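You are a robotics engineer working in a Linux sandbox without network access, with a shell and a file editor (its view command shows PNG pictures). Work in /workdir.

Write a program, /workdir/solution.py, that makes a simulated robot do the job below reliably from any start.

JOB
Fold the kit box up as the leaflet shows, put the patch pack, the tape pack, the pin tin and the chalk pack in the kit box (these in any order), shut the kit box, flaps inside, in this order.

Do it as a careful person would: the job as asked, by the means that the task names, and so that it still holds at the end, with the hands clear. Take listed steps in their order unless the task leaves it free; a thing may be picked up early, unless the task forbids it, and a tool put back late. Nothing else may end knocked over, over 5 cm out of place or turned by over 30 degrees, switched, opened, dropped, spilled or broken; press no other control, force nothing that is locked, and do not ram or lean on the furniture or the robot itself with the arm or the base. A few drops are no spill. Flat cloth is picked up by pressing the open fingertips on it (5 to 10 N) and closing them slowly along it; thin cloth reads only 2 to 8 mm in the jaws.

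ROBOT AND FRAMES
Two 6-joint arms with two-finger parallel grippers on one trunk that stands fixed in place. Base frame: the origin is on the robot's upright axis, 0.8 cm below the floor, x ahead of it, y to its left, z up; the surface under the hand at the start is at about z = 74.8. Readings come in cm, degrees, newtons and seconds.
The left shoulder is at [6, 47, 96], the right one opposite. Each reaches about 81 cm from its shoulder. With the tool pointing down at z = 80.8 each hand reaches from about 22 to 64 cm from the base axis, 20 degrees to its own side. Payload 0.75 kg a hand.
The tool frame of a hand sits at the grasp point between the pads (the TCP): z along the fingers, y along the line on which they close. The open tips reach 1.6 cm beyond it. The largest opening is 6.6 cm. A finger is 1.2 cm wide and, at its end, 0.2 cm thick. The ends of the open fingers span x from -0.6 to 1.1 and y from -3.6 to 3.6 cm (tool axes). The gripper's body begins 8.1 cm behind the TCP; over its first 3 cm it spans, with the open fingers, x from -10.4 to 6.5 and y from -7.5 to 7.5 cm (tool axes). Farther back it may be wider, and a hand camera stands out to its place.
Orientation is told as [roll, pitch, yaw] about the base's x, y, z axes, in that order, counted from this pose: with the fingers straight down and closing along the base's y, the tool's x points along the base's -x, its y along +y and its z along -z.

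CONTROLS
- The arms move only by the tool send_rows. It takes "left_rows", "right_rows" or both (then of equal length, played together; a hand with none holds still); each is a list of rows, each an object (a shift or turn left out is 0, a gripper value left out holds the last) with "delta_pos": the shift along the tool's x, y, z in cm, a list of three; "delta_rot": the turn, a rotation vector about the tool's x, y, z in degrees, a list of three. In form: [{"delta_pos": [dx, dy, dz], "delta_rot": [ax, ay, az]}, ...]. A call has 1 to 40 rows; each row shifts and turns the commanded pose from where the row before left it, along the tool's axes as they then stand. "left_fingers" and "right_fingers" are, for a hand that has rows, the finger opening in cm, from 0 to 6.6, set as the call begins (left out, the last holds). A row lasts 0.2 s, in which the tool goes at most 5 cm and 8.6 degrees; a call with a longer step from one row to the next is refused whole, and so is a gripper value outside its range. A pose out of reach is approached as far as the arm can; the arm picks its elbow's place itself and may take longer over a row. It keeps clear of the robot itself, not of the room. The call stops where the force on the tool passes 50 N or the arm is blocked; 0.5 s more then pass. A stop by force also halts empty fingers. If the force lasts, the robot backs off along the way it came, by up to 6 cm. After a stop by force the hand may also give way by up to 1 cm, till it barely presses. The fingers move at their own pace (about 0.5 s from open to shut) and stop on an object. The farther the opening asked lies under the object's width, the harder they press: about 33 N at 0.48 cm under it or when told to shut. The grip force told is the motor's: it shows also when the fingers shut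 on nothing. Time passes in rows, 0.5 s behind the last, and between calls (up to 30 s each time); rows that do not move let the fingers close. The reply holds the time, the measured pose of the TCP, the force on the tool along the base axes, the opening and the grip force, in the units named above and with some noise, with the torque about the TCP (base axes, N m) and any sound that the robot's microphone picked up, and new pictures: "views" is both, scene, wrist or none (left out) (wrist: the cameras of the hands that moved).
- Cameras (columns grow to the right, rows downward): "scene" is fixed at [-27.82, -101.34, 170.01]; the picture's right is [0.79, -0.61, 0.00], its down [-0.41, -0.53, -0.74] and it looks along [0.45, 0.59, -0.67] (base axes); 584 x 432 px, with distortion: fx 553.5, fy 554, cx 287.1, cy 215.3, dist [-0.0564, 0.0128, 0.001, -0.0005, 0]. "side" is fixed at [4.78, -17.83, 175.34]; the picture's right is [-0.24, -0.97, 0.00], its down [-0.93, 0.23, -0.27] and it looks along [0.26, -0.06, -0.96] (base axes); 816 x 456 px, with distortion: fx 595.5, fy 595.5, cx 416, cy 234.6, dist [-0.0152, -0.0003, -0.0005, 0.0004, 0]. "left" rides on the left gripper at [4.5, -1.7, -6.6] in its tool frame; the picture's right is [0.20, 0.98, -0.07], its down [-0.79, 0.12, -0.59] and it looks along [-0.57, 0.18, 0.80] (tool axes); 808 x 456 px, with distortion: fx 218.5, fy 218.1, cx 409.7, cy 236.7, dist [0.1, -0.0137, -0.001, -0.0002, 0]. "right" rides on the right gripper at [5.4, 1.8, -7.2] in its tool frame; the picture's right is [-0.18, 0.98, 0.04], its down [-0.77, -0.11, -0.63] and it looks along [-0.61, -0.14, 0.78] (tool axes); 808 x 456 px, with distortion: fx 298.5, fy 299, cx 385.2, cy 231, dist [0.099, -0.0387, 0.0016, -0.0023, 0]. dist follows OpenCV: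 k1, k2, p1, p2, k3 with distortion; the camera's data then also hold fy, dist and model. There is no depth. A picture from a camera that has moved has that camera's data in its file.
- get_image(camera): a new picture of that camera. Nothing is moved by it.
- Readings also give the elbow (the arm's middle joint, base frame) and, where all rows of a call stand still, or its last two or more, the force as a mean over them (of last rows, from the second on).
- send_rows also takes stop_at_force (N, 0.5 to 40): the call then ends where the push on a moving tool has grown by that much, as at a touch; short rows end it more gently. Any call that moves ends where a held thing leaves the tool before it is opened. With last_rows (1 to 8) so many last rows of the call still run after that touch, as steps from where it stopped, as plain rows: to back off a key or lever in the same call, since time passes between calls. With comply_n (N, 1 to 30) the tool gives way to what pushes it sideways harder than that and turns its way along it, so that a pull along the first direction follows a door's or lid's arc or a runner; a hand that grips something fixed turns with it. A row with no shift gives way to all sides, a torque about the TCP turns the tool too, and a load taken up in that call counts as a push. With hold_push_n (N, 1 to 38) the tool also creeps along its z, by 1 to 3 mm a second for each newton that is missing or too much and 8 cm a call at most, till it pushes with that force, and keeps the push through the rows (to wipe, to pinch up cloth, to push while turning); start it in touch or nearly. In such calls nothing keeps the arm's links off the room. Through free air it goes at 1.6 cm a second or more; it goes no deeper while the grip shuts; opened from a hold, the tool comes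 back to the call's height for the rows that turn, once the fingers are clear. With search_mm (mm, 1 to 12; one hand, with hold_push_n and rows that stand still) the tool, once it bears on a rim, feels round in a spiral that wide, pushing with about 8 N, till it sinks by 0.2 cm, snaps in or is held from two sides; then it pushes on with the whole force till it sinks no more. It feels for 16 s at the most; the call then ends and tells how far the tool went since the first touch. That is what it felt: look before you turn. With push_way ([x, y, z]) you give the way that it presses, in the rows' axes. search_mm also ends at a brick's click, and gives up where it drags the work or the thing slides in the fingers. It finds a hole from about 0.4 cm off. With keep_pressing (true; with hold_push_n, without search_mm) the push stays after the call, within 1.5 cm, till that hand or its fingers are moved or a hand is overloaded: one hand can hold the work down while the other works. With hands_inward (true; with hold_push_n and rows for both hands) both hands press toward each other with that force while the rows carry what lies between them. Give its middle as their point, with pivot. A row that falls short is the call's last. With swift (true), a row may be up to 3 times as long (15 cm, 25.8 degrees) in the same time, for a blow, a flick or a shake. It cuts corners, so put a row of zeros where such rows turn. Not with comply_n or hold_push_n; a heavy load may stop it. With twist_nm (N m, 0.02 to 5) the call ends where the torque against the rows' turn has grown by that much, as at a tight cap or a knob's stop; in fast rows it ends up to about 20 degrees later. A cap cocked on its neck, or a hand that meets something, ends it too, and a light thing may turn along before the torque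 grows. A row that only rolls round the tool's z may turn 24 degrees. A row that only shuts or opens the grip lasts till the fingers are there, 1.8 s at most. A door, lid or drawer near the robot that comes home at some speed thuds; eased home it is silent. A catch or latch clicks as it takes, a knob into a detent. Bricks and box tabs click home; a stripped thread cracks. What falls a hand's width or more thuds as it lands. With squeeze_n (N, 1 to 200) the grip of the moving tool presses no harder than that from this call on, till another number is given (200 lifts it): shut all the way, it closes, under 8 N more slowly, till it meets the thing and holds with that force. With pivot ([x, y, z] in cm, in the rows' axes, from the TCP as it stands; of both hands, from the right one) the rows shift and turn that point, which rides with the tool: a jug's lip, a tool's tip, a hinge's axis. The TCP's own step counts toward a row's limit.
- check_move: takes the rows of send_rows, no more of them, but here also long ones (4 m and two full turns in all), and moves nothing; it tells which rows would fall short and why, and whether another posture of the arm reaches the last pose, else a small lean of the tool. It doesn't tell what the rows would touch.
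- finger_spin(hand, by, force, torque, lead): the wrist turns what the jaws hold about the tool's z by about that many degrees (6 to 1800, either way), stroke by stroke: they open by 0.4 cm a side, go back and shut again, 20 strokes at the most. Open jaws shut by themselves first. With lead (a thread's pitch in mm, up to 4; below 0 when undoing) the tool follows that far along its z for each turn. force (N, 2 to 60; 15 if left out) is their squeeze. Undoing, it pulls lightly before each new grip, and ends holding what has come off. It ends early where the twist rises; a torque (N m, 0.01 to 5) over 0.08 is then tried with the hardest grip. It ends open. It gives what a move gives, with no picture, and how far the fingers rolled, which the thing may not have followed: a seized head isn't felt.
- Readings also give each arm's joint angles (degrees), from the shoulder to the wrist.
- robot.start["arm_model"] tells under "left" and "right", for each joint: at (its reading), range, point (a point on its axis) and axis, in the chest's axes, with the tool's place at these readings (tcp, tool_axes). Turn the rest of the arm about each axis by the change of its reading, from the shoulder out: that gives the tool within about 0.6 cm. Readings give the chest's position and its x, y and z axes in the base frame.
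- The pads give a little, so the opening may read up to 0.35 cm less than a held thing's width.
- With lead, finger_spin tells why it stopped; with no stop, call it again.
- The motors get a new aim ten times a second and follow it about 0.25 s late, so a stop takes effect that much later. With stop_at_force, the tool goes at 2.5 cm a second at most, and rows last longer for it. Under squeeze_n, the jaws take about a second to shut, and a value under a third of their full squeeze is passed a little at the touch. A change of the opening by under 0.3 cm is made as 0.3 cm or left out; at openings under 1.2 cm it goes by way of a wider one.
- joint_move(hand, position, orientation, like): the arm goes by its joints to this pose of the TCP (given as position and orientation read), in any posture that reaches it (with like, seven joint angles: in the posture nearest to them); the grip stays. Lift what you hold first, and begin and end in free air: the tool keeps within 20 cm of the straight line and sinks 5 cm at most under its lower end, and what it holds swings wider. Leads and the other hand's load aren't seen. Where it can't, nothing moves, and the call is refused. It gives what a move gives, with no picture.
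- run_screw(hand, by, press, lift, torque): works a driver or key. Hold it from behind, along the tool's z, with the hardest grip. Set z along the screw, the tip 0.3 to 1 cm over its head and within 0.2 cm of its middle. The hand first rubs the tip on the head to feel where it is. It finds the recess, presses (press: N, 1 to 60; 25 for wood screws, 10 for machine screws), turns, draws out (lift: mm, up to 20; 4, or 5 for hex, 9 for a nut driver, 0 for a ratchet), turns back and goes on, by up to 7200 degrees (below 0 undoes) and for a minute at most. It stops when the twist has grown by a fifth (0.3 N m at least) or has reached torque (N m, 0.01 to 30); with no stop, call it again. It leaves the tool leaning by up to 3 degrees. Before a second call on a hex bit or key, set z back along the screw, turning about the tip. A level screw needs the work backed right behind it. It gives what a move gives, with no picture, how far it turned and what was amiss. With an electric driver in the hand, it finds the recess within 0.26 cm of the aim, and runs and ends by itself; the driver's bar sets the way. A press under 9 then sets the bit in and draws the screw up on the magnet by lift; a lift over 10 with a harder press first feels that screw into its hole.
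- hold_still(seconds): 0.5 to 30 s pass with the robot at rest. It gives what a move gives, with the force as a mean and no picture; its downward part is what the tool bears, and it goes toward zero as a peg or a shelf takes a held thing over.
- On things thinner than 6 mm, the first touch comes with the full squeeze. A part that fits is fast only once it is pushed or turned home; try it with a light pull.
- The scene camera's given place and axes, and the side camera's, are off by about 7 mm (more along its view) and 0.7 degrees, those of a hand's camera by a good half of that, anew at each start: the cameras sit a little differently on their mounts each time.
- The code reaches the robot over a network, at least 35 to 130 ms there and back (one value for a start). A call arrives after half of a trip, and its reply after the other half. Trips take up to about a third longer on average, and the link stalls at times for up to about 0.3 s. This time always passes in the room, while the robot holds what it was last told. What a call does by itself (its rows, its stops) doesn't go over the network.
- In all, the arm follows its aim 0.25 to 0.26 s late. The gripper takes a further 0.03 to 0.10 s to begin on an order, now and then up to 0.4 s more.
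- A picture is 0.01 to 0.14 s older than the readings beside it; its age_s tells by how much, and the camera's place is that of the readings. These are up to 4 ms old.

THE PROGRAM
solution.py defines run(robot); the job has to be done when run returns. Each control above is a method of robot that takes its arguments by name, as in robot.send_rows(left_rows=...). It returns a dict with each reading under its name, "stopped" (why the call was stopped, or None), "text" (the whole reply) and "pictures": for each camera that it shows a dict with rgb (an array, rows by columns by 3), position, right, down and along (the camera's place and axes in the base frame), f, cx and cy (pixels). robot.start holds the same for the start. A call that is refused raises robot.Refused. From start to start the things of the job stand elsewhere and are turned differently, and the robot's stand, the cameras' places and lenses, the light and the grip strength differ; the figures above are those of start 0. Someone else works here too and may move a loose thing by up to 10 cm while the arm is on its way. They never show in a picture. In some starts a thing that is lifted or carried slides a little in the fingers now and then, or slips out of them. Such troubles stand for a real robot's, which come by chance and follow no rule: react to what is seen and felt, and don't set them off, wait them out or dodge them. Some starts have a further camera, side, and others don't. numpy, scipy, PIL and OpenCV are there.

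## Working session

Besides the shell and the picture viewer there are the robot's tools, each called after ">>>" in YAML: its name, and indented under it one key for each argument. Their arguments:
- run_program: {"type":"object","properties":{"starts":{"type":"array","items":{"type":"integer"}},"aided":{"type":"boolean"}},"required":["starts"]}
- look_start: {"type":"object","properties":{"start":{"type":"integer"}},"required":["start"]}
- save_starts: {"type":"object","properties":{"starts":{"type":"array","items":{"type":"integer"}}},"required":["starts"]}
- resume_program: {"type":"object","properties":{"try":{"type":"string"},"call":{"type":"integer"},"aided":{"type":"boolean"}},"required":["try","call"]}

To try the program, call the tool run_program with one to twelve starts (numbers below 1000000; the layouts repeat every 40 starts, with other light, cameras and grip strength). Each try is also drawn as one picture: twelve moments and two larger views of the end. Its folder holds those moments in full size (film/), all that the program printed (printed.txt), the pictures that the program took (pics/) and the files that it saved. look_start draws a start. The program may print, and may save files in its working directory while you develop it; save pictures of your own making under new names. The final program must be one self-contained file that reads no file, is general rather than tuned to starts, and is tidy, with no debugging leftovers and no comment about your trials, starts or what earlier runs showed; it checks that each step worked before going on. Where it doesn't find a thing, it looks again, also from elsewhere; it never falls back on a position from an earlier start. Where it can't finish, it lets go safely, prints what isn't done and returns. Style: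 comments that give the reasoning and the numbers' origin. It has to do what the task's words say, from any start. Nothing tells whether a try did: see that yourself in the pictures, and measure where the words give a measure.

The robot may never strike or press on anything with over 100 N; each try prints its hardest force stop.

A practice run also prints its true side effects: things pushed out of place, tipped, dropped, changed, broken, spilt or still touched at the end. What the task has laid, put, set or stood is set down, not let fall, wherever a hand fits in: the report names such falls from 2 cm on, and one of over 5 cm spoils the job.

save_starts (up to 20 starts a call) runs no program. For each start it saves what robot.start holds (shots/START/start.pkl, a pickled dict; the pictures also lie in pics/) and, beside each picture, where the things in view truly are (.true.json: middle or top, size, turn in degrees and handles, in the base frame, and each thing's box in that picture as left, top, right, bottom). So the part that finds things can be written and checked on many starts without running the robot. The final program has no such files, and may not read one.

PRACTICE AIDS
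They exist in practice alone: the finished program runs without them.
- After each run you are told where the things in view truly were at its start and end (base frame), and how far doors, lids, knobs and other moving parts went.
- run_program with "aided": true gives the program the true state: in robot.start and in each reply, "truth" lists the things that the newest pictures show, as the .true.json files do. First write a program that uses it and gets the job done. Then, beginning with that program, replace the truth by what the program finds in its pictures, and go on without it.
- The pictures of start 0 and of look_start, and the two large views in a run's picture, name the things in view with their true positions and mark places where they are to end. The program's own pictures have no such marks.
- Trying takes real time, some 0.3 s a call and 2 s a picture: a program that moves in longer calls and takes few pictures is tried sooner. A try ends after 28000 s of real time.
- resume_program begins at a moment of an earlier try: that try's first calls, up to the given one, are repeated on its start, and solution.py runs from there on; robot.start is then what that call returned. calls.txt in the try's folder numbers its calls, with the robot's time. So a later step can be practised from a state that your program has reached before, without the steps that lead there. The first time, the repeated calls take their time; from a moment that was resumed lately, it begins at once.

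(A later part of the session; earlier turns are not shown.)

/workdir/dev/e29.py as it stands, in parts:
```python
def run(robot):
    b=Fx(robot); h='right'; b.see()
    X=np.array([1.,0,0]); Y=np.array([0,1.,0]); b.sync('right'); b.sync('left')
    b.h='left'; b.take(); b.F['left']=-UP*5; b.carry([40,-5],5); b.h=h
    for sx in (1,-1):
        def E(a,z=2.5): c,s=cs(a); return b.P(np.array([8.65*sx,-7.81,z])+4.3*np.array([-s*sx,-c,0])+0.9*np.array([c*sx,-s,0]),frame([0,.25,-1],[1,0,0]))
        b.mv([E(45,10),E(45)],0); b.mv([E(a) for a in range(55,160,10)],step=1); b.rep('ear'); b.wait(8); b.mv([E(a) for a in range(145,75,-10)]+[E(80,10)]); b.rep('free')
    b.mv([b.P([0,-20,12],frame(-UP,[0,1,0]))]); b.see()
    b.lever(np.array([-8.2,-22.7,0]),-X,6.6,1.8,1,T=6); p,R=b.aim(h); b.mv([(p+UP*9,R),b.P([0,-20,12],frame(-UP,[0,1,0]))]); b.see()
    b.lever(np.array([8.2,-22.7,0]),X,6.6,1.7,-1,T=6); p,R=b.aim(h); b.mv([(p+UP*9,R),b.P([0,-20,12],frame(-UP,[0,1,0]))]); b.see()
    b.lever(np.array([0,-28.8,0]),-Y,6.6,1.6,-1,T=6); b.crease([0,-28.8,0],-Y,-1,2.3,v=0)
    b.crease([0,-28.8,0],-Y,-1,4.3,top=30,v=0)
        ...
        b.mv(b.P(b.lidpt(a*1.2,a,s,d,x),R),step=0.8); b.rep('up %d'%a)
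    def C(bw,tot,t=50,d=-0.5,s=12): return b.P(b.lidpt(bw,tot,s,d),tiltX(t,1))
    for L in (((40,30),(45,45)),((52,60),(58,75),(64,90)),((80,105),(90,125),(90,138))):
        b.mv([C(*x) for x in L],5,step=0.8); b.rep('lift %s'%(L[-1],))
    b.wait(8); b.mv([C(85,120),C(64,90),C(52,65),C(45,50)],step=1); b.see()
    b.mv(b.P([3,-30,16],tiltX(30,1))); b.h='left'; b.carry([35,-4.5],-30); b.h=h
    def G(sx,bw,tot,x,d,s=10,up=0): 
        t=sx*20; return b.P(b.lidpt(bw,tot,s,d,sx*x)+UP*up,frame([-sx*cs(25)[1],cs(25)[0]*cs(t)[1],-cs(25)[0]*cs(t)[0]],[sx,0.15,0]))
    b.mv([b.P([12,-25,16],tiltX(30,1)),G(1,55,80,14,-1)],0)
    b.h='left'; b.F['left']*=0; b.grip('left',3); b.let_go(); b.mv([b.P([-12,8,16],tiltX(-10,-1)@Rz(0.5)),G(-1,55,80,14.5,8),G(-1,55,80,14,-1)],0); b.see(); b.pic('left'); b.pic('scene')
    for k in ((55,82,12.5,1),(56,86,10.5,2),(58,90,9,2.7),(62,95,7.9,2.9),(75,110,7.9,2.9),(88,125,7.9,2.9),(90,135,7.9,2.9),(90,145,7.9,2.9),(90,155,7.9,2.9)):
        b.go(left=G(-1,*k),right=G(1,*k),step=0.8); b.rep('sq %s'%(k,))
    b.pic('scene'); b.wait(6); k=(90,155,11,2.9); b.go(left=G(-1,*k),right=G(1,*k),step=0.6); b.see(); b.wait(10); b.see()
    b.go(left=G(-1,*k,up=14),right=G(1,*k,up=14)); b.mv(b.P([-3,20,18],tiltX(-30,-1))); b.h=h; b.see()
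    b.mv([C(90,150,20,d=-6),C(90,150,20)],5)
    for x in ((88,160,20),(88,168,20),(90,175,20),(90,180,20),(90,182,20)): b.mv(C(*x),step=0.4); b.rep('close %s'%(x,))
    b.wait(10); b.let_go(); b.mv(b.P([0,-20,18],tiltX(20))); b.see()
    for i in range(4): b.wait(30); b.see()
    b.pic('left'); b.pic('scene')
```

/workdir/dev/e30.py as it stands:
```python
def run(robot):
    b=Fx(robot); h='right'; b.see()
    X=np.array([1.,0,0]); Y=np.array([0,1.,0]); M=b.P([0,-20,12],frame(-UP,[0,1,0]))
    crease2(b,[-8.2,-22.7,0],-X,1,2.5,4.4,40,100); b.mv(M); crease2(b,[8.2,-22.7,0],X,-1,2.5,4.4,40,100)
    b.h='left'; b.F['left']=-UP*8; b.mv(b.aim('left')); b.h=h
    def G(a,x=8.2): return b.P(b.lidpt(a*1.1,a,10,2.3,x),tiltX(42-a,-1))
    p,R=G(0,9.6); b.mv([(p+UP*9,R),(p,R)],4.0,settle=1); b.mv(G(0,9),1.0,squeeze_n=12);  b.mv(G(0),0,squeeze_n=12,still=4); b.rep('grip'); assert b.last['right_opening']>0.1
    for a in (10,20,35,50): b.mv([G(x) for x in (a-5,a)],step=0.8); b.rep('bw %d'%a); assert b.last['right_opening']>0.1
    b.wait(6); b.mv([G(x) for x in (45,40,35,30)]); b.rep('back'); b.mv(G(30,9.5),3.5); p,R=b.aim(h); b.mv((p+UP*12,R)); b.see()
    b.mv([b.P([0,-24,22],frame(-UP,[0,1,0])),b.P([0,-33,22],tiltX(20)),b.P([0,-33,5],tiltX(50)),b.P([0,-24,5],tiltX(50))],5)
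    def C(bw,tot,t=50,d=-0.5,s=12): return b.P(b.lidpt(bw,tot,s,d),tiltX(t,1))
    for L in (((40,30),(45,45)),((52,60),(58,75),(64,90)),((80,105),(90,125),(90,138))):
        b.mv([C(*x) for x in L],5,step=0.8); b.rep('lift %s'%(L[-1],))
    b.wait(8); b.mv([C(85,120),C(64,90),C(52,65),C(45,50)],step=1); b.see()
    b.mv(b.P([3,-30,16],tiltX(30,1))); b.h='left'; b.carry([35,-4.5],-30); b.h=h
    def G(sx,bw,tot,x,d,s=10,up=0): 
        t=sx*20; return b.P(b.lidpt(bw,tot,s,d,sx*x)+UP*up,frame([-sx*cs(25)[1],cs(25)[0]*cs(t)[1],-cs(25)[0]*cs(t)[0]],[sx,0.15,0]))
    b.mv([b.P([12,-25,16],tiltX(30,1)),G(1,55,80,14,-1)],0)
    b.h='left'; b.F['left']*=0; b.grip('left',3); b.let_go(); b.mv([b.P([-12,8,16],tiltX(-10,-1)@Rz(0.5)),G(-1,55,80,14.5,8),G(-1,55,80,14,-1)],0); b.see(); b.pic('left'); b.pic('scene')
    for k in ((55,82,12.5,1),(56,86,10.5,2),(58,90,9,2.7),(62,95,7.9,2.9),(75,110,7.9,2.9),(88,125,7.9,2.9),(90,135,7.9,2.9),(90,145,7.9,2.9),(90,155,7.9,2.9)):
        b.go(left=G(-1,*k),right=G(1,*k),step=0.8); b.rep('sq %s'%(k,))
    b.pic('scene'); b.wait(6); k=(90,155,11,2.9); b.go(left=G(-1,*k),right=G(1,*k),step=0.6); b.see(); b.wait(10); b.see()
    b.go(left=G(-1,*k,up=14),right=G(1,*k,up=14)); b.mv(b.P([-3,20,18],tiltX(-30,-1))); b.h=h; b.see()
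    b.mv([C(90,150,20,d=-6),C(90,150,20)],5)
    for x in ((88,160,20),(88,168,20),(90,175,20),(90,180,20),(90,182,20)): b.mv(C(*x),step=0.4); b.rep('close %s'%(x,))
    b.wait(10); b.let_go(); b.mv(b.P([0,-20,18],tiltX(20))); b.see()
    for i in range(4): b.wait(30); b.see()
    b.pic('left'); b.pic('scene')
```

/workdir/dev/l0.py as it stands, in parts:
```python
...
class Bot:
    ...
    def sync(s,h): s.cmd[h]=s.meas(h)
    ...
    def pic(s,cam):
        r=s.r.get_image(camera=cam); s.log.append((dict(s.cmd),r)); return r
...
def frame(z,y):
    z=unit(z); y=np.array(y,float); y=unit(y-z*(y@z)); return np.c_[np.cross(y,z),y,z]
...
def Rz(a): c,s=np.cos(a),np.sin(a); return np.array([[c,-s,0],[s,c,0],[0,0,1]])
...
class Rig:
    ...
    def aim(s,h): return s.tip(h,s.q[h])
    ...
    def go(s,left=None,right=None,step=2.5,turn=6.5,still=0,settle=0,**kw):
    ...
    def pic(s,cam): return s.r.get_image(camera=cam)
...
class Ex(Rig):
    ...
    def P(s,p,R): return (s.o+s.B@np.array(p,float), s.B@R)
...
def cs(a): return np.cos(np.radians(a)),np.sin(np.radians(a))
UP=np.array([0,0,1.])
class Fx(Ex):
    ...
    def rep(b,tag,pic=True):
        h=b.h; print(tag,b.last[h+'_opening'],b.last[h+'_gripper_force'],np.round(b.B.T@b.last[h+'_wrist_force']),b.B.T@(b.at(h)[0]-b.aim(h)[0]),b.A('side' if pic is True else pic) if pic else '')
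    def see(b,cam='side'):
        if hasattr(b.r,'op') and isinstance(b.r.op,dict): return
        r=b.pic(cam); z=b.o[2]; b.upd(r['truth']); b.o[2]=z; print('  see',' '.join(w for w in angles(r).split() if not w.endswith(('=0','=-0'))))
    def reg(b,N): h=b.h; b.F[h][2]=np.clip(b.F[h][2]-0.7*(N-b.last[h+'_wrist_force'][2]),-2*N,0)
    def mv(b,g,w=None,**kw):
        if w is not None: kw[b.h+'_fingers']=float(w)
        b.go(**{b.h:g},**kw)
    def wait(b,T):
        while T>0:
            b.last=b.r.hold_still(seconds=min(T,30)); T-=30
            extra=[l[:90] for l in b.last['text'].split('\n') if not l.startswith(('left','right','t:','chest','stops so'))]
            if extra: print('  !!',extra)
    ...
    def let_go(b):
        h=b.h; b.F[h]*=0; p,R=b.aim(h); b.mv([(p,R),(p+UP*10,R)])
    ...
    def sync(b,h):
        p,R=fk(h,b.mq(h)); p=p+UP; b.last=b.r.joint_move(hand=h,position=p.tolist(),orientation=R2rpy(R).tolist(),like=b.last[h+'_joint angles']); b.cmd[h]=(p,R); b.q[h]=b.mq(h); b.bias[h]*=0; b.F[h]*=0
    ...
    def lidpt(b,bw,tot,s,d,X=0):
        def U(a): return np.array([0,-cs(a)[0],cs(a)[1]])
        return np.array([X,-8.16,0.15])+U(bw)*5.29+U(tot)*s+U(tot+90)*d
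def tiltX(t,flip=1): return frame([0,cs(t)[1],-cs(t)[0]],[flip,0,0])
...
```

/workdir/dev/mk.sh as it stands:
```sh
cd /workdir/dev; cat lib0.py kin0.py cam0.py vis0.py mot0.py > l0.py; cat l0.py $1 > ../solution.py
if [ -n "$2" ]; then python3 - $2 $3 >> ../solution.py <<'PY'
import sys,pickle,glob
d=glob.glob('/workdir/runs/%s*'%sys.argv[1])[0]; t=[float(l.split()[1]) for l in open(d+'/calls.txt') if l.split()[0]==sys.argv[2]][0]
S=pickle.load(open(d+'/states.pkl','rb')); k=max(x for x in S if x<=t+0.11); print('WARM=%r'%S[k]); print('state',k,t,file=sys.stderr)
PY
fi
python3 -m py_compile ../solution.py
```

>>> resume_program:
  try: "037_start21"
  call: 485
  aided: true

```text
start 21: the program ran to its end; ended at 1181 s after 130 calls; force stops 0; side effects: kit box right dust is still touched; picture: runs/040_start21/film.png
truly, at the start (base frame, cm): kit box middle [38.5, -10.6, 73.6], turned 170.0 degrees; patch pack middle [35.7, 28.8, 74.5], turned 119.0 degrees; kit box inside top [38.5, -10.7, 73.7], turned 170.0 degrees; tape pack middle [48.7, 17.7, 74.3], turned -111.0 degrees; pin tin middle [60.0, 18.8, 74.4], turned 78.0 degrees; chalk pack middle [56.2, 28.8, 74.4], turned -41.0 degrees; kit box right side middle [27.4, -8.5, 73.6], turned to -0.0 degrees (shut 90.0, open 0.0); kit box front wall middle [40.5, 0.1, 73.6], turned to -0.0 degrees (shut 90.0, open 0.0); kit box right front ear middle [29.4, 2.0, 73.6], turned to -0.0 degrees (shut 90.0, open 0.0); kit box wall top middle [41.0, 3.0, 73.6], turned to -0.0 degrees (shut 90.0, open 0.0); kit box inner wall middle [41.6, 5.9, 73.6], turned to -0.0 degrees (shut 90.0, open 0.0); kit box back wall middle [36.6, -21.2, 73.6], turned to -0.0 degrees (shut 90.0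, open 0.0); kit box right back ear middle [25.5, -19.1, 73.6], turned to 0.0 degrees (shut 90.0, open 0.0); kit box left side middle [49.7, -12.6, 73.6], turned to -0.0 degrees (shut 90.0, open 0.0); side wall middle [50.2, 37.9, 79.5], turned -90.0 degrees; kit box left front ear middle [51.6, -2.0, 73.6], turned to -0.0 degrees (shut 90.0, open 0.0)
truly, at the end (base frame, cm): kit box middle [36.1, -4.4, 73.6], turned 159.0 degrees; patch pack middle [35.7, 28.8, 74.5], turned 119.0 degrees; kit box inside top [36.0, -4.5, 73.7], turned 159.0 degrees; tape pack middle [48.7, 17.7, 74.3], turned -111.0 degrees; pin tin middle [60.0, 18.8, 74.4], turned 78.0 degrees; chalk pack middle [56.2, 28.8, 74.4], turned -41.0 degrees; kit box lid flap middle [26.4, -30.2, 79.2], turned to 103.4 degrees (shut 90.0, open 0.0); kit box lid middle [28.7, -24.0, 75.9], turned to -2.0 degrees (shut 90.0, open 0.0); kit box right lid wing middle [20.2, -20.8, 77.8], turned to 62.4 degrees (shut 90.0, open 0.0); kit box left lid wing middle [37.6, -27.4, 77.6], turned to 51.5 degrees (shut 90.0, open 0.0); kit box wall top middle [38.9, 3.0, 78.9], turned to 90.0 degrees (shut 90.0, open 0.0); kit box front wall middle [39.0, 3.3, 76.3], turned to 89.5 degrees (shut 90.0, open 0.0); kit box back wall middle [32.3, -14.5, 74.1], turned to 11.6 degrees (shut 90.0, open 0.0); kit box inner wall middle [38.7, 2.6, 76.3], turned to 89.2 degrees (shut 90.0, open 0.0); kit box right back ear middle [28.1, -9.4, 76.3], turned to 96.2 degrees (shut 90.0, open 0.0); kit box left back ear middle [38.8, -13.5, 76.3], turned to 94.5 degrees (shut 90.0, open 0.0)
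truly, parts that move: kit box right side turns from 90 (shut) to 0 (open) degrees: -0 at the start, -0 to 89.7 on the way, 89.6 at the end; kit box front wall turns from 90 (shut) to 0 (open) degrees: -0 at the start, -0 to 90.4 on the way, 89.5 at the end; kit box right front ear turns from 90 (shut) to 0 (open) degrees: -0 at the start, -0 to -0 on the way, -0 at the end; kit box wall top turns from 90 (shut) to 0 (open) degrees: -0 at the start, -0 to 93.8 on the way, 90 at the end; kit box inner wall turns from 90 (shut) to 0 (open) degrees: -0 at the start, -0 to 89.2 on the way, 89.2 at the end; kit box back wall turns from 90 (shut) to 0 (open) degrees: -0 at the start, -0.1 to 14.2 on the way, 11.6 at the end; kit box right back ear turns from 90 (shut) to 0 (open) degrees: 0 at the start, 0 to 96.3 on the way, 96.2 at the end; kit box left side turns from 90 (shut) to 0 (open) degrees: -0 at the start, -0 to 89.7 on the way, 89.6 at the end
=93
  see box [39.7, -4.6, 73.6] y-175.0 t0 bw=11 fw=90 iw=88 lbe=95 lfe=90 llw=52 ls=90 rbe=96 rs=90 wt=92
lift (45, 45) 5.04 0.0 [-1.  0. -4.] [-0.05 -0.03  0.11] [40.1,-4.2,73.6] y-175.0 t0 iw=89 llw=52 l=-0 lf=104 rlw=62 wt=92
lift (64, 90) 5.04 0.0 [-4. -1.  1.] [0.01 0.05 0.13] bw=14 lbe=95 rbe=96
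lift (90, 138) 5.02 0.2 [-4. -5.  3.] [ 0.04 -0.13  0.11] [40.2,-4.1,73.6] y-174.0 l=-1
  see box [40.3, -4.1, 73.6] y-174.0 t0 fw=90 iw=89 lfe=90 llw=52 ls=90 l=-1 lf=104 rlw=62 rs=90 wt=92
  see box [36.0, -4.5, 73.6] y158.0 t0 bw=11 fw=90 iw=89 lbe=95 lfe=90 llw=52 ls=90 rbe=96 rs=90 wt=92
  see box [36.1, -4.4, 73.6] y159.0 t0 bw=12 lbe=94 lfe=90 llw=52 ls=90 l=-2 lf=103 rbe=96 rlw=64 rs=90
sq (55, 82, 12.5, 1) 0.0 25.5 [ 2. -6. -2.] [-0.01 -0.05 -0.05] [36.1,-4.4,73.6] y159.0 bw=12 lbe=94 llw=52 l=-2 lf=103 rlw=64
sq (56, 86, 10.5, 2) 0.0 25.8 [ 3. -5. -1.] [-0.01  0.03 -0.05] wt=90
sq (58, 90, 9, 2.7) 0.0 25.8 [ 3. -5. -1.] [ 0.08  0.08 -0.1 ] lfe=90
sq (62, 95, 7.9, 2.9) 0.0 25.3 [ 4. -5. -2.] [ 0.08  0.02 -0.09] iw=89
sq (75, 110, 7.9, 2.9) 0.0 25.4 [ 4. -5. -2.] [ 0.03  0.07 -0.11] fw=90
sq (88, 125, 7.9, 2.9) 0.0 25.6 [ 3. -4. -2.] [-0.06  0.05 -0.11] 
sq (90, 135, 7.9, 2.9) 0.0 26.3 [-0. -1.  2.] [-0.01  0.08 -0.02] 
sq (90, 145, 7.9, 2.9) 0.0 25.6 [ 0. -1.  1.] [-0.01  0.16 -0.1 ] 
sq (90, 155, 7.9, 2.9) 0.0 25.8 [ 0. -1.  2.] [-0.04  0.05 -0.18] 
  see box [36.1, -4.4, 73.6] y159.0 t0 bw=12 iw=89 lbe=94 lfe=90 llw=52 ls=90 rbe=96 rs=90 wt=90
  see box [36.1, -4.4, 73.6] y159.0 t0 bw=12 iw=89 lbe=94 lfe=90 llw=52 ls=90 rbe=96 rs=90 wt=90
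  see box [36.1, -4.4, 73.6] y159.0 t0 bw=12 fw=90 iw=89 lbe=94 lfe=90 ls=90 rs=90 wt=90
close (88, 160, 20) 4.98 0.2 [-1. -4.  1.] [ 0.09  0.02 -0.  ] l=-2
close (88, 168, 20) 4.98 0.0 [-0. -4. -0.] [ 0.15 -0.15  0.02] 
close (90, 175, 20) 4.98 0.0 [-2. -4.  1.] [ 0.11 -0.04  0.02] 
close (90, 180, 20) 4.98 0.0 [-2. -4.  1.] [ 0.13  0.01 -0.01] 
close (90, 182, 20) 4.98 0.0 [ 0. -1.  2.] [0.05 0.26 0.18] 
  see box [36.1, -4.4, 73.6] y159.0 t0 bw=12 fw=90 iw=89 lbe=94 llw=52 l=-2 lf=103 rbe=96 rlw=63 wt=90
  see box [36.1, -4.4, 73.6] y159.0 t0 bw=12 fw=90 iw=89 lbe=94 llw=52 l=-2 lf=103 rbe=96 rlw=62 wt=90
  see box [36.1, -4.4, 73.6] y159.0 t0 bw=12 fw=90 iw=89 lbe=94 llw=52 l=-2 lf=103 rbe=96 rlw=62 wt=90
  see box [36.1, -4.4, 73.6] y159.0 t0 bw=12 fw=90 iw=89 lbe=94 llw=52 l=-2 lf=103 rbe=96 rlw=62 wt=90
  see box [36.1, -4.4, 73.6] y159.0 t0 bw=12 fw=90 iw=89 lbe=94 llw=52 l=-2 lf=103 rbe=96 rlw=62 wt=90
```

```bash
cd /workdir; head -13 runs/040_start21/printed.txt | cut -c1-190; python3 - <<'E'
import cv2,numpy as np,glob
F=sorted(glob.glob('runs/040_start21/pics/*_side.png'))
ims=[cv2.resize(cv2.imread(F[k])[190:390,330:630],None,fx=2,fy=2,interpolation=cv2.INTER_CUBIC) for k in (6,8,10)]
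cv2.imwrite('pics/m.png',np.hstack(ims[:3]))
E
```

```text
  see box [39.8, -4.4, 73.6] y-175.0 t0 fw=90 iw=88 lfe=90 llw=40 ls=90 lf=103 rlw=39 rs=90 wt=93
held 2.66 0.0 [-4. -1. 21.] [-0.32 -0.12 -0.12] box [39.8,-4.4,73.6] y-175.0 t0 bw=-0 fw=90 iw=88 lfe=90 ls=90 l=0 lf=103 rlw=107 rs=90 wt=93
  see box [40.0, -4.3, 73.6] y-174.0 t0 fw=90 iw=88 lbe=95 lfe=90 ls=90 lf=103 rlw=62 rs=90 wt=93
held 3.08 8.4 [ 3. -1. 26.] [ 0.16 -0.34  0.12] [39.4,-4.4,73.6] y-177.0 bw=0 llw=90 wt=92
  see box [39.6, -4.4, 73.6] y-175.0 t0 fw=90 iw=88 lbe=95 lfe=90 llw=52 ls=90 lf=103 rs=90 wt=92
grip 0.67 12.3 [ 1. -0.  3.] [ 0.45 -0.15  0.67] [39.5,-4.6,73.6] y-176.0 lbe=95 llw=74
bw 10 0.23 14.0 [ 3. -1. -3.] [ 0.02 -0.05  0.09] [39.6,-4.6,73.7] t1 bw=4 llw=88 l=4
bw 20 0.23 14.2 [ 1.  0. -3.] [ 0.03 -0.2   0.04] [39.6,-4.6,73.8] t2 lbe=95 l=6 wt=93
bw 35 0.23 13.7 [-4. -3. -2.] [ 0.02 -0.49 -0.1 ] [39.7,-4.7,73.9] iw=87 l=9 wt=94
bw 50 0.23 13.8 [-5. -4. -2.] [ 0.19 -0.67  0.03] [39.7,-4.6,74.0] y-175.0 t3 l=8
back 0.23 14.1 [ 7.  2. -1.] [ 0.11 -0.2   0.23] [39.7,-4.6,73.8] y-176.0 t1 iw=88 llw=89 l=3 wt=93
  see box [39.7, -4.6, 73.6] y-175.0 t0 bw=11 fw=90 iw=88 lbe=95 lfe=90 llw=52 ls=90 rbe=96 rs=90 wt=92
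lift (45, 45) 5.04 0.0 [-1.  0. -4.] [-0.05 -0.03  0.11] [40.1,-4.2,73.6] y-175.0 t0 iw=89 llw=52 l=-0 lf=104 rlw=62 wt=92
```

View /workdir/pics/m.png

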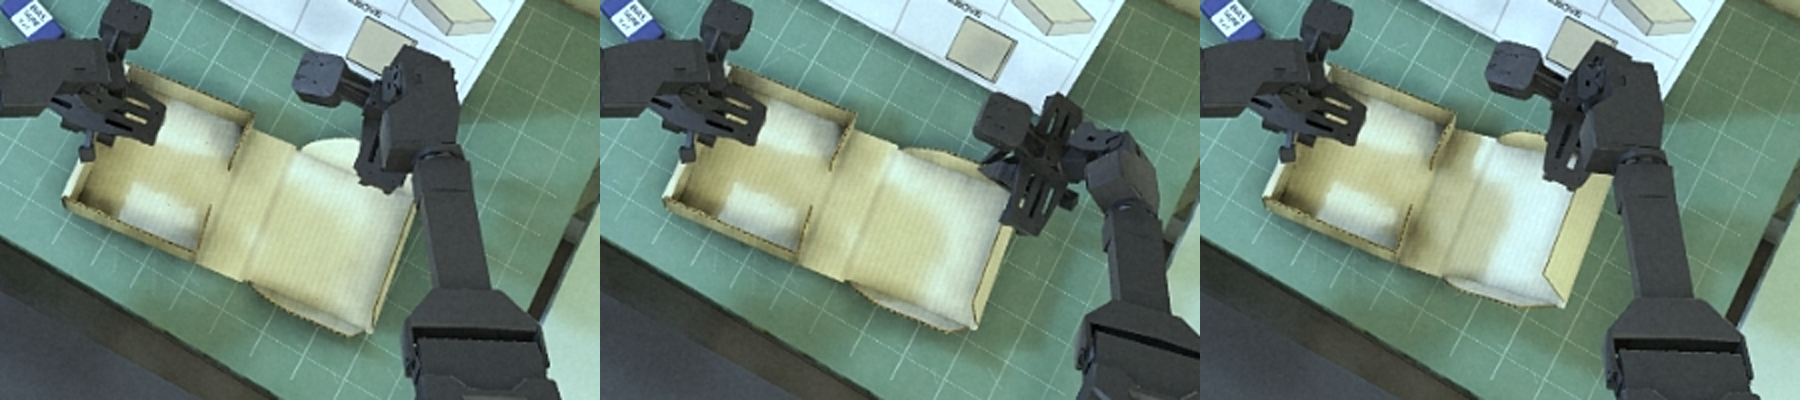

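```bash
cd /workdir/dev; grep get_image ../runs/040_start21/calls.txt | awk '$1>485' | head -14 | cut -d' ' -f1,2 | tr '\n' ';'
python3 - <<'E'
s=open('e29.py').read().split('\n')
i=[k for k,l in enumerate(s) if 'def C(' in l][0]
head='''def run(robot):
    b=Fx(robot); h='right'; b.see()
    b.mv([b.P([0,-24,22],frame(-UP,[0,1,0])),b.P([0,-34,15],tiltX(20)),b.P([0,-33,1.5],tiltX(50)),b.P([0,-26.5,1.0],tiltX(50))],5)
    b.mv([b.P(b.lidpt(a,a,13,-1),tiltX(50)) for a in (12,20,28)],step=1); b.rep('under')'''
open('e31.py','w').write('\n'.join([head]+s[i:]).replace("G(1,55,80,14,-1)","G(1,50,65,14,-1)").replace("G(-1,55,80,14,-1)","G(-1,50,65,14,-1)").replace("(55,82,12.5,1),(56,86,10.5,2),(58,90,9,2.7),(62,95,7.9,2.9)","(50,72,12,2.5),(50,72,10,2.7),(50,72,7.9,2.9),(62,95,7.9,2.9)"))
E
```

```text
486 867.8;487 867.9;501 890.2;505 894.2;519 918.8;523 923.1;529 930.6;531 932.6;533 934.0;535 935.9;537 937.8;540 946.0;543 948.6;546 960.2;
```

```bash
cd /workdir/dev; python3 - <<'E'
s=open('e31.py').read()
s=s.replace("    def G(sx","    T={t['name']:t.get('now') for c in ('side','scene') for t in b.pic(c)['truth']}; B0=T.get('kit box back wall') or 50; T0=B0+(T.get('kit box lid') or 22); print(B0,T0); assert T0>50\n    def G(sx")
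s=s.replace("50,65,14","B0,T0,14").replace("(50,72,","(B0,T0,").replace("C(52,65),C(45,50)","C(52,65),C(45,45)")
open('e31.py','w').write(s)
E
sh mk.sh e31.py 040 543; python3 dry.py 21 2>&1 | grep -v ' 175\.' | tail -5
```

```text
dry ok 66 calls 73 sstate 948.6 948.6
```

>>> resume_program:
  try: "040_start21"
  call: 543
  aided: true

```text
start 21: the program ran to its end; ended at 1183 s after 78 calls; force stops 0; side effects: none; picture: runs/041_start21/film.png
truly, at the start (base frame, cm): kit box middle [38.5, -10.6, 73.6], turned 170.0 degrees; patch pack middle [35.7, 28.8, 74.5], turned 119.0 degrees; kit box inside top [38.5, -10.7, 73.7], turned 170.0 degrees; tape pack middle [48.7, 17.7, 74.3], turned -111.0 degrees; pin tin middle [60.0, 18.8, 74.4], turned 78.0 degrees; chalk pack middle [56.2, 28.8, 74.4], turned -41.0 degrees; kit box right side middle [27.4, -8.5, 73.6], turned to -0.0 degrees (shut 90.0, open 0.0); kit box front wall middle [40.5, 0.1, 73.6], turned to -0.0 degrees (shut 90.0, open 0.0); kit box right front ear middle [29.4, 2.0, 73.6], turned to -0.0 degrees (shut 90.0, open 0.0); kit box wall top middle [41.0, 3.0, 73.6], turned to -0.0 degrees (shut 90.0, open 0.0); kit box inner wall middle [41.6, 5.9, 73.6], turned to -0.0 degrees (shut 90.0, open 0.0); kit box back wall middle [36.6, -21.2, 73.6], turned to -0.0 degrees (shut 90.0, open 0.0); kit box right back ear middle [25.5, -19.1, 73.6], turned to 0.0 degrees (shut 90.0, open 0.0); kit box left side middle [49.7, -12.6, 73.6], turned to -0.0 degrees (shut 90.0, open 0.0); side wall middle [50.2, 37.9, 79.5], turned -90.0 degrees; kit box left front ear middle [51.6, -2.0, 73.6], turned to -0.0 degrees (shut 90.0, open 0.0)
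truly, at the end (base frame, cm): kit box middle [34.5, -4.8, 73.6], turned 143.0 degrees; patch pack middle [35.7, 28.8, 74.5], turned 119.0 degrees; tape pack middle [48.7, 17.7, 74.3], turned -111.0 degrees; pin tin middle [60.0, 18.8, 74.4], turned 78.0 degrees; chalk pack middle [56.2, 28.8, 74.4], turned -41.0 degrees; kit box lid flap middle [38.1, 0.0, 85.6], turned to 84.8 degrees (shut 90.0, open 0.0); kit box wall top middle [39.2, 1.4, 78.9], turned to 90.2 degrees (shut 90.0, open 0.0); kit box front wall middle [39.4, 1.7, 76.3], turned to 89.5 degrees (shut 90.0, open 0.0); kit box inner wall middle [38.9, 1.1, 76.3], turned to 89.0 degrees (shut 90.0, open 0.0); kit box right lid wing middle [27.6, -0.1, 81.6], turned to 87.2 degrees (shut 90.0, open 0.0); kit box lid middle [33.4, -6.2, 83.1], turned to 56.1 degrees (shut 90.0, open 0.0); kit box left lid wing middle [40.9, -10.1, 81.6], turned to 87.2 degrees (shut 90.0, open 0.0); kit box right side middle [27.5, 0.4, 76.3], turned to 89.2 degrees (shut 90.0, open 0.0); kit box back wall middle [29.6, -11.3, 76.3], turned to 90.6 degrees (shut 90.0, open 0.0); side wall middle [50.2, 37.9, 79.5], turned -90.0 degrees; kit box left side middle [41.4, -10.0, 76.3], turned to 89.2 degrees (shut 90.0, open 0.0)
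truly, parts that move: kit box right side turns from 90 (shut) to 0 (open) degrees: -0 at the start, -0 to 89.7 on the way, 89.2 at the end; kit box front wall turns from 90 (shut) to 0 (open) degrees: -0 at the start, -0 to 90.4 on the way, 89.5 at the end; kit box right front ear turns from 90 (shut) to 0 (open) degrees: -0 at the start, -0 to -0 on the way, -0 at the end; kit box wall top turns from 90 (shut) to 0 (open) degrees: -0 at the start, -0 to 93.8 on the way, 90.2 at the end; kit box inner wall turns from 90 (shut) to 0 (open) degrees: -0 at the start, -0 to 89 on the way, 89 at the end; kit box back wall turns from 90 (shut) to 0 (open) degrees: -0 at the start, -0.1 to 90.6 on the way, 90.6 at the end; kit box right back ear turns from 90 (shut) to 0 (open) degrees: 0 at the start, 0 to 96.3 on the way, 96.2 at the end; kit box left side turns from 90 (shut) to 0 (open) degrees: -0 at the start, -0 to 89.7 on the way, 89.2 at the end
=90 l=20 lf=84 rlw=62 rs=90 wt=92
  see box [35.3, -4.2, 73.6] y154.0 t0 bw=42 fw=90 iw=89 lbe=95 lfe=90 llw=52 ls=90 rbe=96 rs=90 wt=92
41.8 63.8
  see box [35.3, -4.2, 73.6] y154.0 t0 bw=42 lbe=95 lfe=90 llw=52 ls=90 l=19 lf=85 rbe=96 rlw=62 rs=90
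sq (41.8, 63.8, 12, 2.5) 0.0 25.9 [ 4. -5. -2.] [-0.05 -0.04 -0.14] [35.3,-4.2,73.6] y154.0 t0 bw=42 lbe=95 l=19 lf=85 rbe=96
sq (41.8, 63.8, 10, 2.7) 0.0 26.1 [-5.  4. -0.] [-0.35 -0.2  -0.12] [35.1,-4.1,73.6] y153.0 bw=41 llw=58 rlw=69 wt=90
sq (41.8, 63.8, 7.9, 2.9) 0.0 25.6 [-5.  4. -0.] [-0.92 -0.53 -0.24] [35.0,-4.1,73.6] bw=39 llw=82 rlw=92
sq (62, 95, 7.9, 2.9) 0.0 25.3 [ 2. -5. -1.] [-0.68 -0.67 -0.16] [35.4,-3.6,73.6] y152.0 bw=57 l=30 rlw=95
sq (75, 110, 7.9, 2.9) 0.0 25.8 [ 3. -5. -1.] [-0.54 -0.71  0.1 ] [35.5,-3.8,73.6] y149.0 bw=68 lfe=90 llw=83 l=32 rlw=94
sq (88, 125, 7.9, 2.9) 0.0 25.7 [ 1. -3. -2.] [-0.48 -0.63  0.15] [35.4,-4.0,73.6] y148.0 llw=84 l=35 rlw=93 wt=90
sq (90, 135, 7.9, 2.9) 0.0 25.4 [-1. -1.  3.] [-0.45 -0.56 -0.01] [35.2,-4.1,73.6] y147.0 l=40 rlw=92
sq (90, 145, 7.9, 2.9) 0.0 25.8 [-2. -0.  4.] [-0.36 -0.38  0.  ] [34.9,-4.5,73.6] y145.0 iw=89 llw=85 l=43 rlw=93
sq (90, 155, 7.9, 2.9) 0.0 25.3 [-2. -0.  3.] [-0.28 -0.27 -0.05] [34.4,-4.9,73.6] y143.0 llw=86 ls=89 l=46
  see box [34.5, -4.8, 73.6] y143.0 t0 iw=89 lbe=95 lfe=90 llw=86 ls=89 l=45 lf=85 rbe=96 rlw=86 rs=89 wt=90
  see box [34.5, -4.8, 73.6] y143.0 t0 iw=89 lbe=95 lfe=90 llw=86 ls=89 l=45 lf=85 rbe=96 rlw=86 rs=89 wt=90
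  see box [34.5, -4.8, 73.6] y143.0 t0 bw=90 iw=89 lbe=95 lfe=90 llw=86 ls=89 l=45 lf=85 rlw=86 rs=89 wt=90
close (88, 160, 20) 4.98 0.0 [-0. -2.  2.] [ 1.91 -2.35  6.63] [34.5,-4.8,73.6] bw=90 lbe=95 l=45 rlw=86
close (88, 168, 20) 4.98 0.1 [ 1. -3.  2.] [ 1.76 -2.42  6.72] rs=89
close (90, 175, 20) 4.98 0.1 [ 0. -4.  3.] [ 1.79 -2.33  6.88] llw=87 l=50 rlw=87
close (90, 180, 20) 4.98 0.2 [0. 2. 4.] [ 1.71 -1.95  7.27] bw=91 l=54
close (90, 182, 20) 4.98 0.1 [-0.  2.  4.] [ 1.72 -2.08  7.06] l=56
  see box [34.5, -4.8, 73.6] y143.0 t0 bw=91 iw=89 lbe=95 lfe=90 llw=87 l=56 lf=85 rlw=87 rs=89 wt=90
  see box [34.5, -4.8, 73.6] y143.0 t0 bw=91 iw=89 lbe=95 lfe=90 llw=87 l=56 lf=85 rlw=87 rs=89 wt=90
  see box [34.5, -4.8, 73.6] y143.0 t0 bw=91 iw=89 lbe=95 lfe=90 llw=87 l=56 lf=85 rlw=87 rs=89 wt=90
  see box [34.5, -4.8, 73.6] y143.0 t0 bw=91 iw=89 lbe=95 lfe=90 llw=87 l=56 lf=85 rlw=87 rs=89 wt=90
  see box [34.5, -4.8, 73.6] y143.0 t0 bw=91 iw=89 lbe=95 lfe=90 llw=87 l=56 lf=85 rlw=87 rs=89 wt=90
```

```bash
cd /workdir/dev; head -7 ../runs/041_start21/printed.txt | cut -c1-170; grep -c . ../runs/041_start21/calls.txt; tail -14 ../runs/041_start21/calls.txt | head -5
cat > e32.py <<'E'
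def run(robot):
    b=Fx(robot); h='right'; b.see(); b.sync(h); b.sync('left'); print(np.degrees(b.q[h]))
    def C(bw,tot,t=20,d=-0.3,s=9): return b.P(b.lidpt(bw,tot,s,d),tiltX(t,1)@Rz(-0.5))
    def L(tot,a,u=2.3): return b.P(b.lidpt(90,tot,15.35+u*cs(a)[0]+0.5,u*cs(a)[1]),tiltX(-55,-1))
    b.mv([C(90,146,d=-4),C(90,146)],0,settle=1); b.rep('on'); b.mv(C(90,158),step=0.4); b.rep('down')
    b.h='left'; p,R=L(158,80); b.mv([(p+b.B[:,1]*5+UP*3,R),(p,R),L(158,112)],3,step=1); b.rep('tuck'); b.pic('left'); b.h=h
    b.go(left=L(168,108),right=C(90,168),step=0.4); b.rep('in'); b.pic('left')
    b.h='left'; p,R=b.aim('left'); b.mv((p+b.B[:,1]*7+UP*6,R)); b.h=h
    for x in (174,180,184): b.mv(C(90,x),step=0.4); b.rep('close %s'%(x,))
    b.reg(10); b.mv(C(90,184)); b.rep('press')
    b.wait(10); b.let_go(); b.mv(b.P([0,-20,18],tiltX(20)@Rz(-0.5))); b.see()
    for i in range(3): b.wait(30); b.rep('wait')
    b.pic('left'); b.pic('scene')
E
sh mk.sh e32.py 041 $(tail -12 ../runs/041_start21/calls.txt | head -1 | cut -d' ' -f1); python3 dry.py 21 2>&1 | tail -5
```

```text
  see box [39.7, -4.6, 73.6] y-175.0 t0 bw=11 fw=90 iw=88 lbe=95 lfe=90 llw=52 ls=90 rbe=96 rs=90 wt=92
under 5.02 0.0 [ 3. -1. -4.] [-0.08 -0.08  0.18] box [39.8,-4.5,73.7] y-175.0 t0 fw=90 iw=89 lfe=90 llw=52 ls=90 l=4 lf=103 rlw=62 rs=90 wt=92
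lift (45, 45) 5.02 0.1 [ 1.  0. -4.] [-0.04 -0.08  0.15] [39.8,-4.5,73.8] t1 iw=88 l=9
lift (64, 90) 5.02 0.1 [-3. -2.  2.] [ 0.01 -0.18 -0.02] [39.9,-4.5,73.8] y-174.0 l=10
lift (90, 138) 5.05 0.2 [-4. -7.  6.] [ 0.65 -0.57  0.36] [40.3,-4.2,73.8] l=41 lf=72
  see box [40.3, -4.2, 73.6] y-174.0 t0 fw=90 iw=89 lfe=90 llw=52 ls=90 l=20 lf=84 rlw=62 rs=90 wt=92
  see box [35.3, -4.2, 73.6] y154.0 t0 bw=42 fw=90 iw=89 lbe=95 lfe=90 llw=52 ls=90 rbe=96 rs=90 wt=92
621
608 1056.2 s hold_still
609 1058.0 s send_rows
610 1060.6 s send_rows
611 1060.7 s get_image
612 1091.3 s hold_still
JUMP call 2 right [54.9  29.79 57.13  0.1  94.07 54.5 ]
dry ok 34 calls 23 sstate 1060.6 1060.6
```

```bash
cd /workdir/dev; sed -i 's/Rz(-0.5)/Rz(-1.2)/g' e32.py; sh mk.sh e32.py 041 611; python3 dry.py 21 2>&1 | tail -5
```

```text
JUMP call 2 right [54.9  29.79 57.13  0.1  94.07 54.5 ]
dry ok 34 calls 21 sstate 1060.6 1060.7
```

>>> resume_program:
  try: "041_start21"
  call: 611
  aided: true

```text
start 21: the program ran to its end; ended at 1188 s after 36 calls; force stops 0; side effects: none; picture: runs/042_start21/film.png
truly, at the start (base frame, cm): kit box middle [38.5, -10.6, 73.6], turned 170.0 degrees; patch pack middle [35.7, 28.8, 74.5], turned 119.0 degrees; kit box inside top [38.5, -10.7, 73.7], turned 170.0 degrees; tape pack middle [48.7, 17.7, 74.3], turned -111.0 degrees; pin tin middle [60.0, 18.8, 74.4], turned 78.0 degrees; chalk pack middle [56.2, 28.8, 74.4], turned -41.0 degrees; kit box right side middle [27.4, -8.5, 73.6], turned to -0.0 degrees (shut 90.0, open 0.0); kit box front wall middle [40.5, 0.1, 73.6], turned to -0.0 degrees (shut 90.0, open 0.0); kit box right front ear middle [29.4, 2.0, 73.6], turned to -0.0 degrees (shut 90.0,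 open 0.0); kit box wall top middle [41.0, 3.0, 73.6], turned to -0.0 degrees (shut 90.0, open 0.0); kit box inner wall middle [41.6, 5.9, 73.6], turned to -0.0 degrees (shut 90.0, open 0.0); kit box back wall middle [36.6, -21.2, 73.6], turned to -0.0 degrees (shut 90.0, open 0.0); kit box right back ear middle [25.5, -19.1, 73.6], turned to 0.0 degrees (shut 90.0, open 0.0); kit box left side middle [49.7, -12.6, 73.6], turned to -0.0 degrees (shut 90.0, open 0.0); side wall middle [50.2, 37.9, 79.5], turned -90.0 degrees; kit box left front ear middle [51.6, -2.0, 73.6], turned to -0.0 degrees (shut 90.0, open 0.0)
truly, at the end (base frame, cm): patch pack middle [35.7, 28.8, 74.5], turned 119.0 degrees; kit box inside top [34.3, -5.0, 73.7], turned 143.0 degrees; tape pack middle [48.7, 17.7, 74.3], turned -111.0 degrees; pin tin middle [60.0, 18.8, 74.4], turned 78.0 degrees; chalk pack middle [56.2, 28.8, 74.4], turned -41.0 degrees; kit box wall top middle [39.1, 1.4, 78.9], turned to 90.2 degrees (shut 90.0, open 0.0); kit box front wall middle [39.3, 1.7, 76.3], turned to 89.5 degrees (shut 90.0, open 0.0); kit box inner wall middle [38.9, 1.1, 76.3], turned to 89.0 degrees (shut 90.0, open 0.0); kit box lid middle [34.1, -5.3, 78.7], turned to 91.1 degrees (shut 90.0, open 0.0); kit box left lid wing middle [40.9, -10.0, 76.6], turned to 88.0 degrees (shut 90.0, open 0.0); kit box back wall middle [29.5, -11.4, 76.3], turned to 90.6 degrees (shut 90.0, open 0.0); kit box right lid wing middle [27.7, -0.1, 76.6], turned to 88.0 degrees (shut 90.0, open 0.0); kit box left side middle [41.4, -10.1, 76.3], turned to 89.5 degrees (shut 90.0, open 0.0); kit box right side middle [27.4, 0.3, 76.3], turned to 89.5 degrees (shut 90.0, open 0.0); side wall middle [50.2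, 37.9, 79.5], turned -90.0 degrees; leaflet middle [70.9, -11.2, 86.7], turned -92.0 degrees
truly, parts that move: kit box right side turns from 90 (shut) to 0 (open) degrees: -0 at the start, -0 to 89.6 on the way, 89.5 at the end; kit box front wall turns from 90 (shut) to 0 (open) degrees: -0 at the start, -0 to 90.4 on the way, 89.5 at the end; kit box right front ear turns from 90 (shut) to 0 (open) degrees: -0 at the start, -0 to -0 on the way, -0 at the end; kit box wall top turns from 90 (shut) to 0 (open) degrees: -0 at the start, -0 to 92.2 on the way, 90.2 at the end; kit box inner wall turns from 90 (shut) to 0 (open) degrees: -0 at the start, -0 to 89 on the way, 89 at the end; kit box back wall turns from 90 (shut) to 0 (open) degrees: -0 at the start, -0 to 90.7 on the way, 90.6 at the end; kit box right back ear turns from 90 (shut) to 0 (open) degrees: 0 at the start, 0 to 96.3 on the way, 96.2 at the end; kit box left side turns from 90 (shut) to 0 (open) degrees: -0 at the start, -0 to 89.7 on the way, 89.5 at the end
  see box [34.5, -4.8, 73.6] y143.0 t0 bw=91 fw=90 iw=89 lfe=90 llw=87 l=56 lf=85 rlw=87 rs=89 wt=90
[ 48.3 -28.5 132.2   8.3  55.3 171.1]
on 0.0 10.8 [-0. -4.  0.] [-0.03  0.07  0.03] box [34.5,-4.8,73.6] y143.0 t0 bw=91 iw=89 lbe=95 llw=87 l=56 lf=85 rbe=96 rlw=87 rs=89 wt=90
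down 0.0 11.6 [ 0. -5.  3.] [-0.04  0.1   0.06] [34.5,-4.7,73.6] fw=90 ls=89 l=65
tuck 3.0 0.1 [1. 1. 1.] [ 0.08  0.45 -0.1 ] lfe=90 l=66 lf=102
in 0.0 10.5 [ 0. -5.  3.] [-0.1   0.09  0.14] llw=88 l=75 lf=108 rlw=88
close 174 0.0 11.0 [ 1. -3.  3.] [-0.13  0.12  0.16] ls=89 l=81 lf=103
close 180 0.0 10.9 [-0. -3.  3.] [-0.08  0.19  0.29] l=86
close 184 0.0 10.5 [-0. -0.  6.] [-0.13  0.27  0.42] [34.6,-4.6,73.6] l=90
press 0.0 11.2 [-1.  1.  5.] [-0.14  0.28  0.31] 
  see box [34.4, -4.9, 73.6] y143.0 t0 bw=91 fw=90 iw=89 lfe=90 llw=88 ls=90 l=91 lf=103 rlw=88 wt=90
wait 0.0 11.0 [-0.  3.  0.] [ 0.03 -0.05 -0.09] [34.4,-4.9,73.6] lfe=90 ls=90 l=91
wait 0.0 10.7 [-0.  3. -1.] [ 0.03 -0.05 -0.09] 
wait 0.0 10.6 [0. 3. 0.] [ 0.03 -0.05 -0.09]
```

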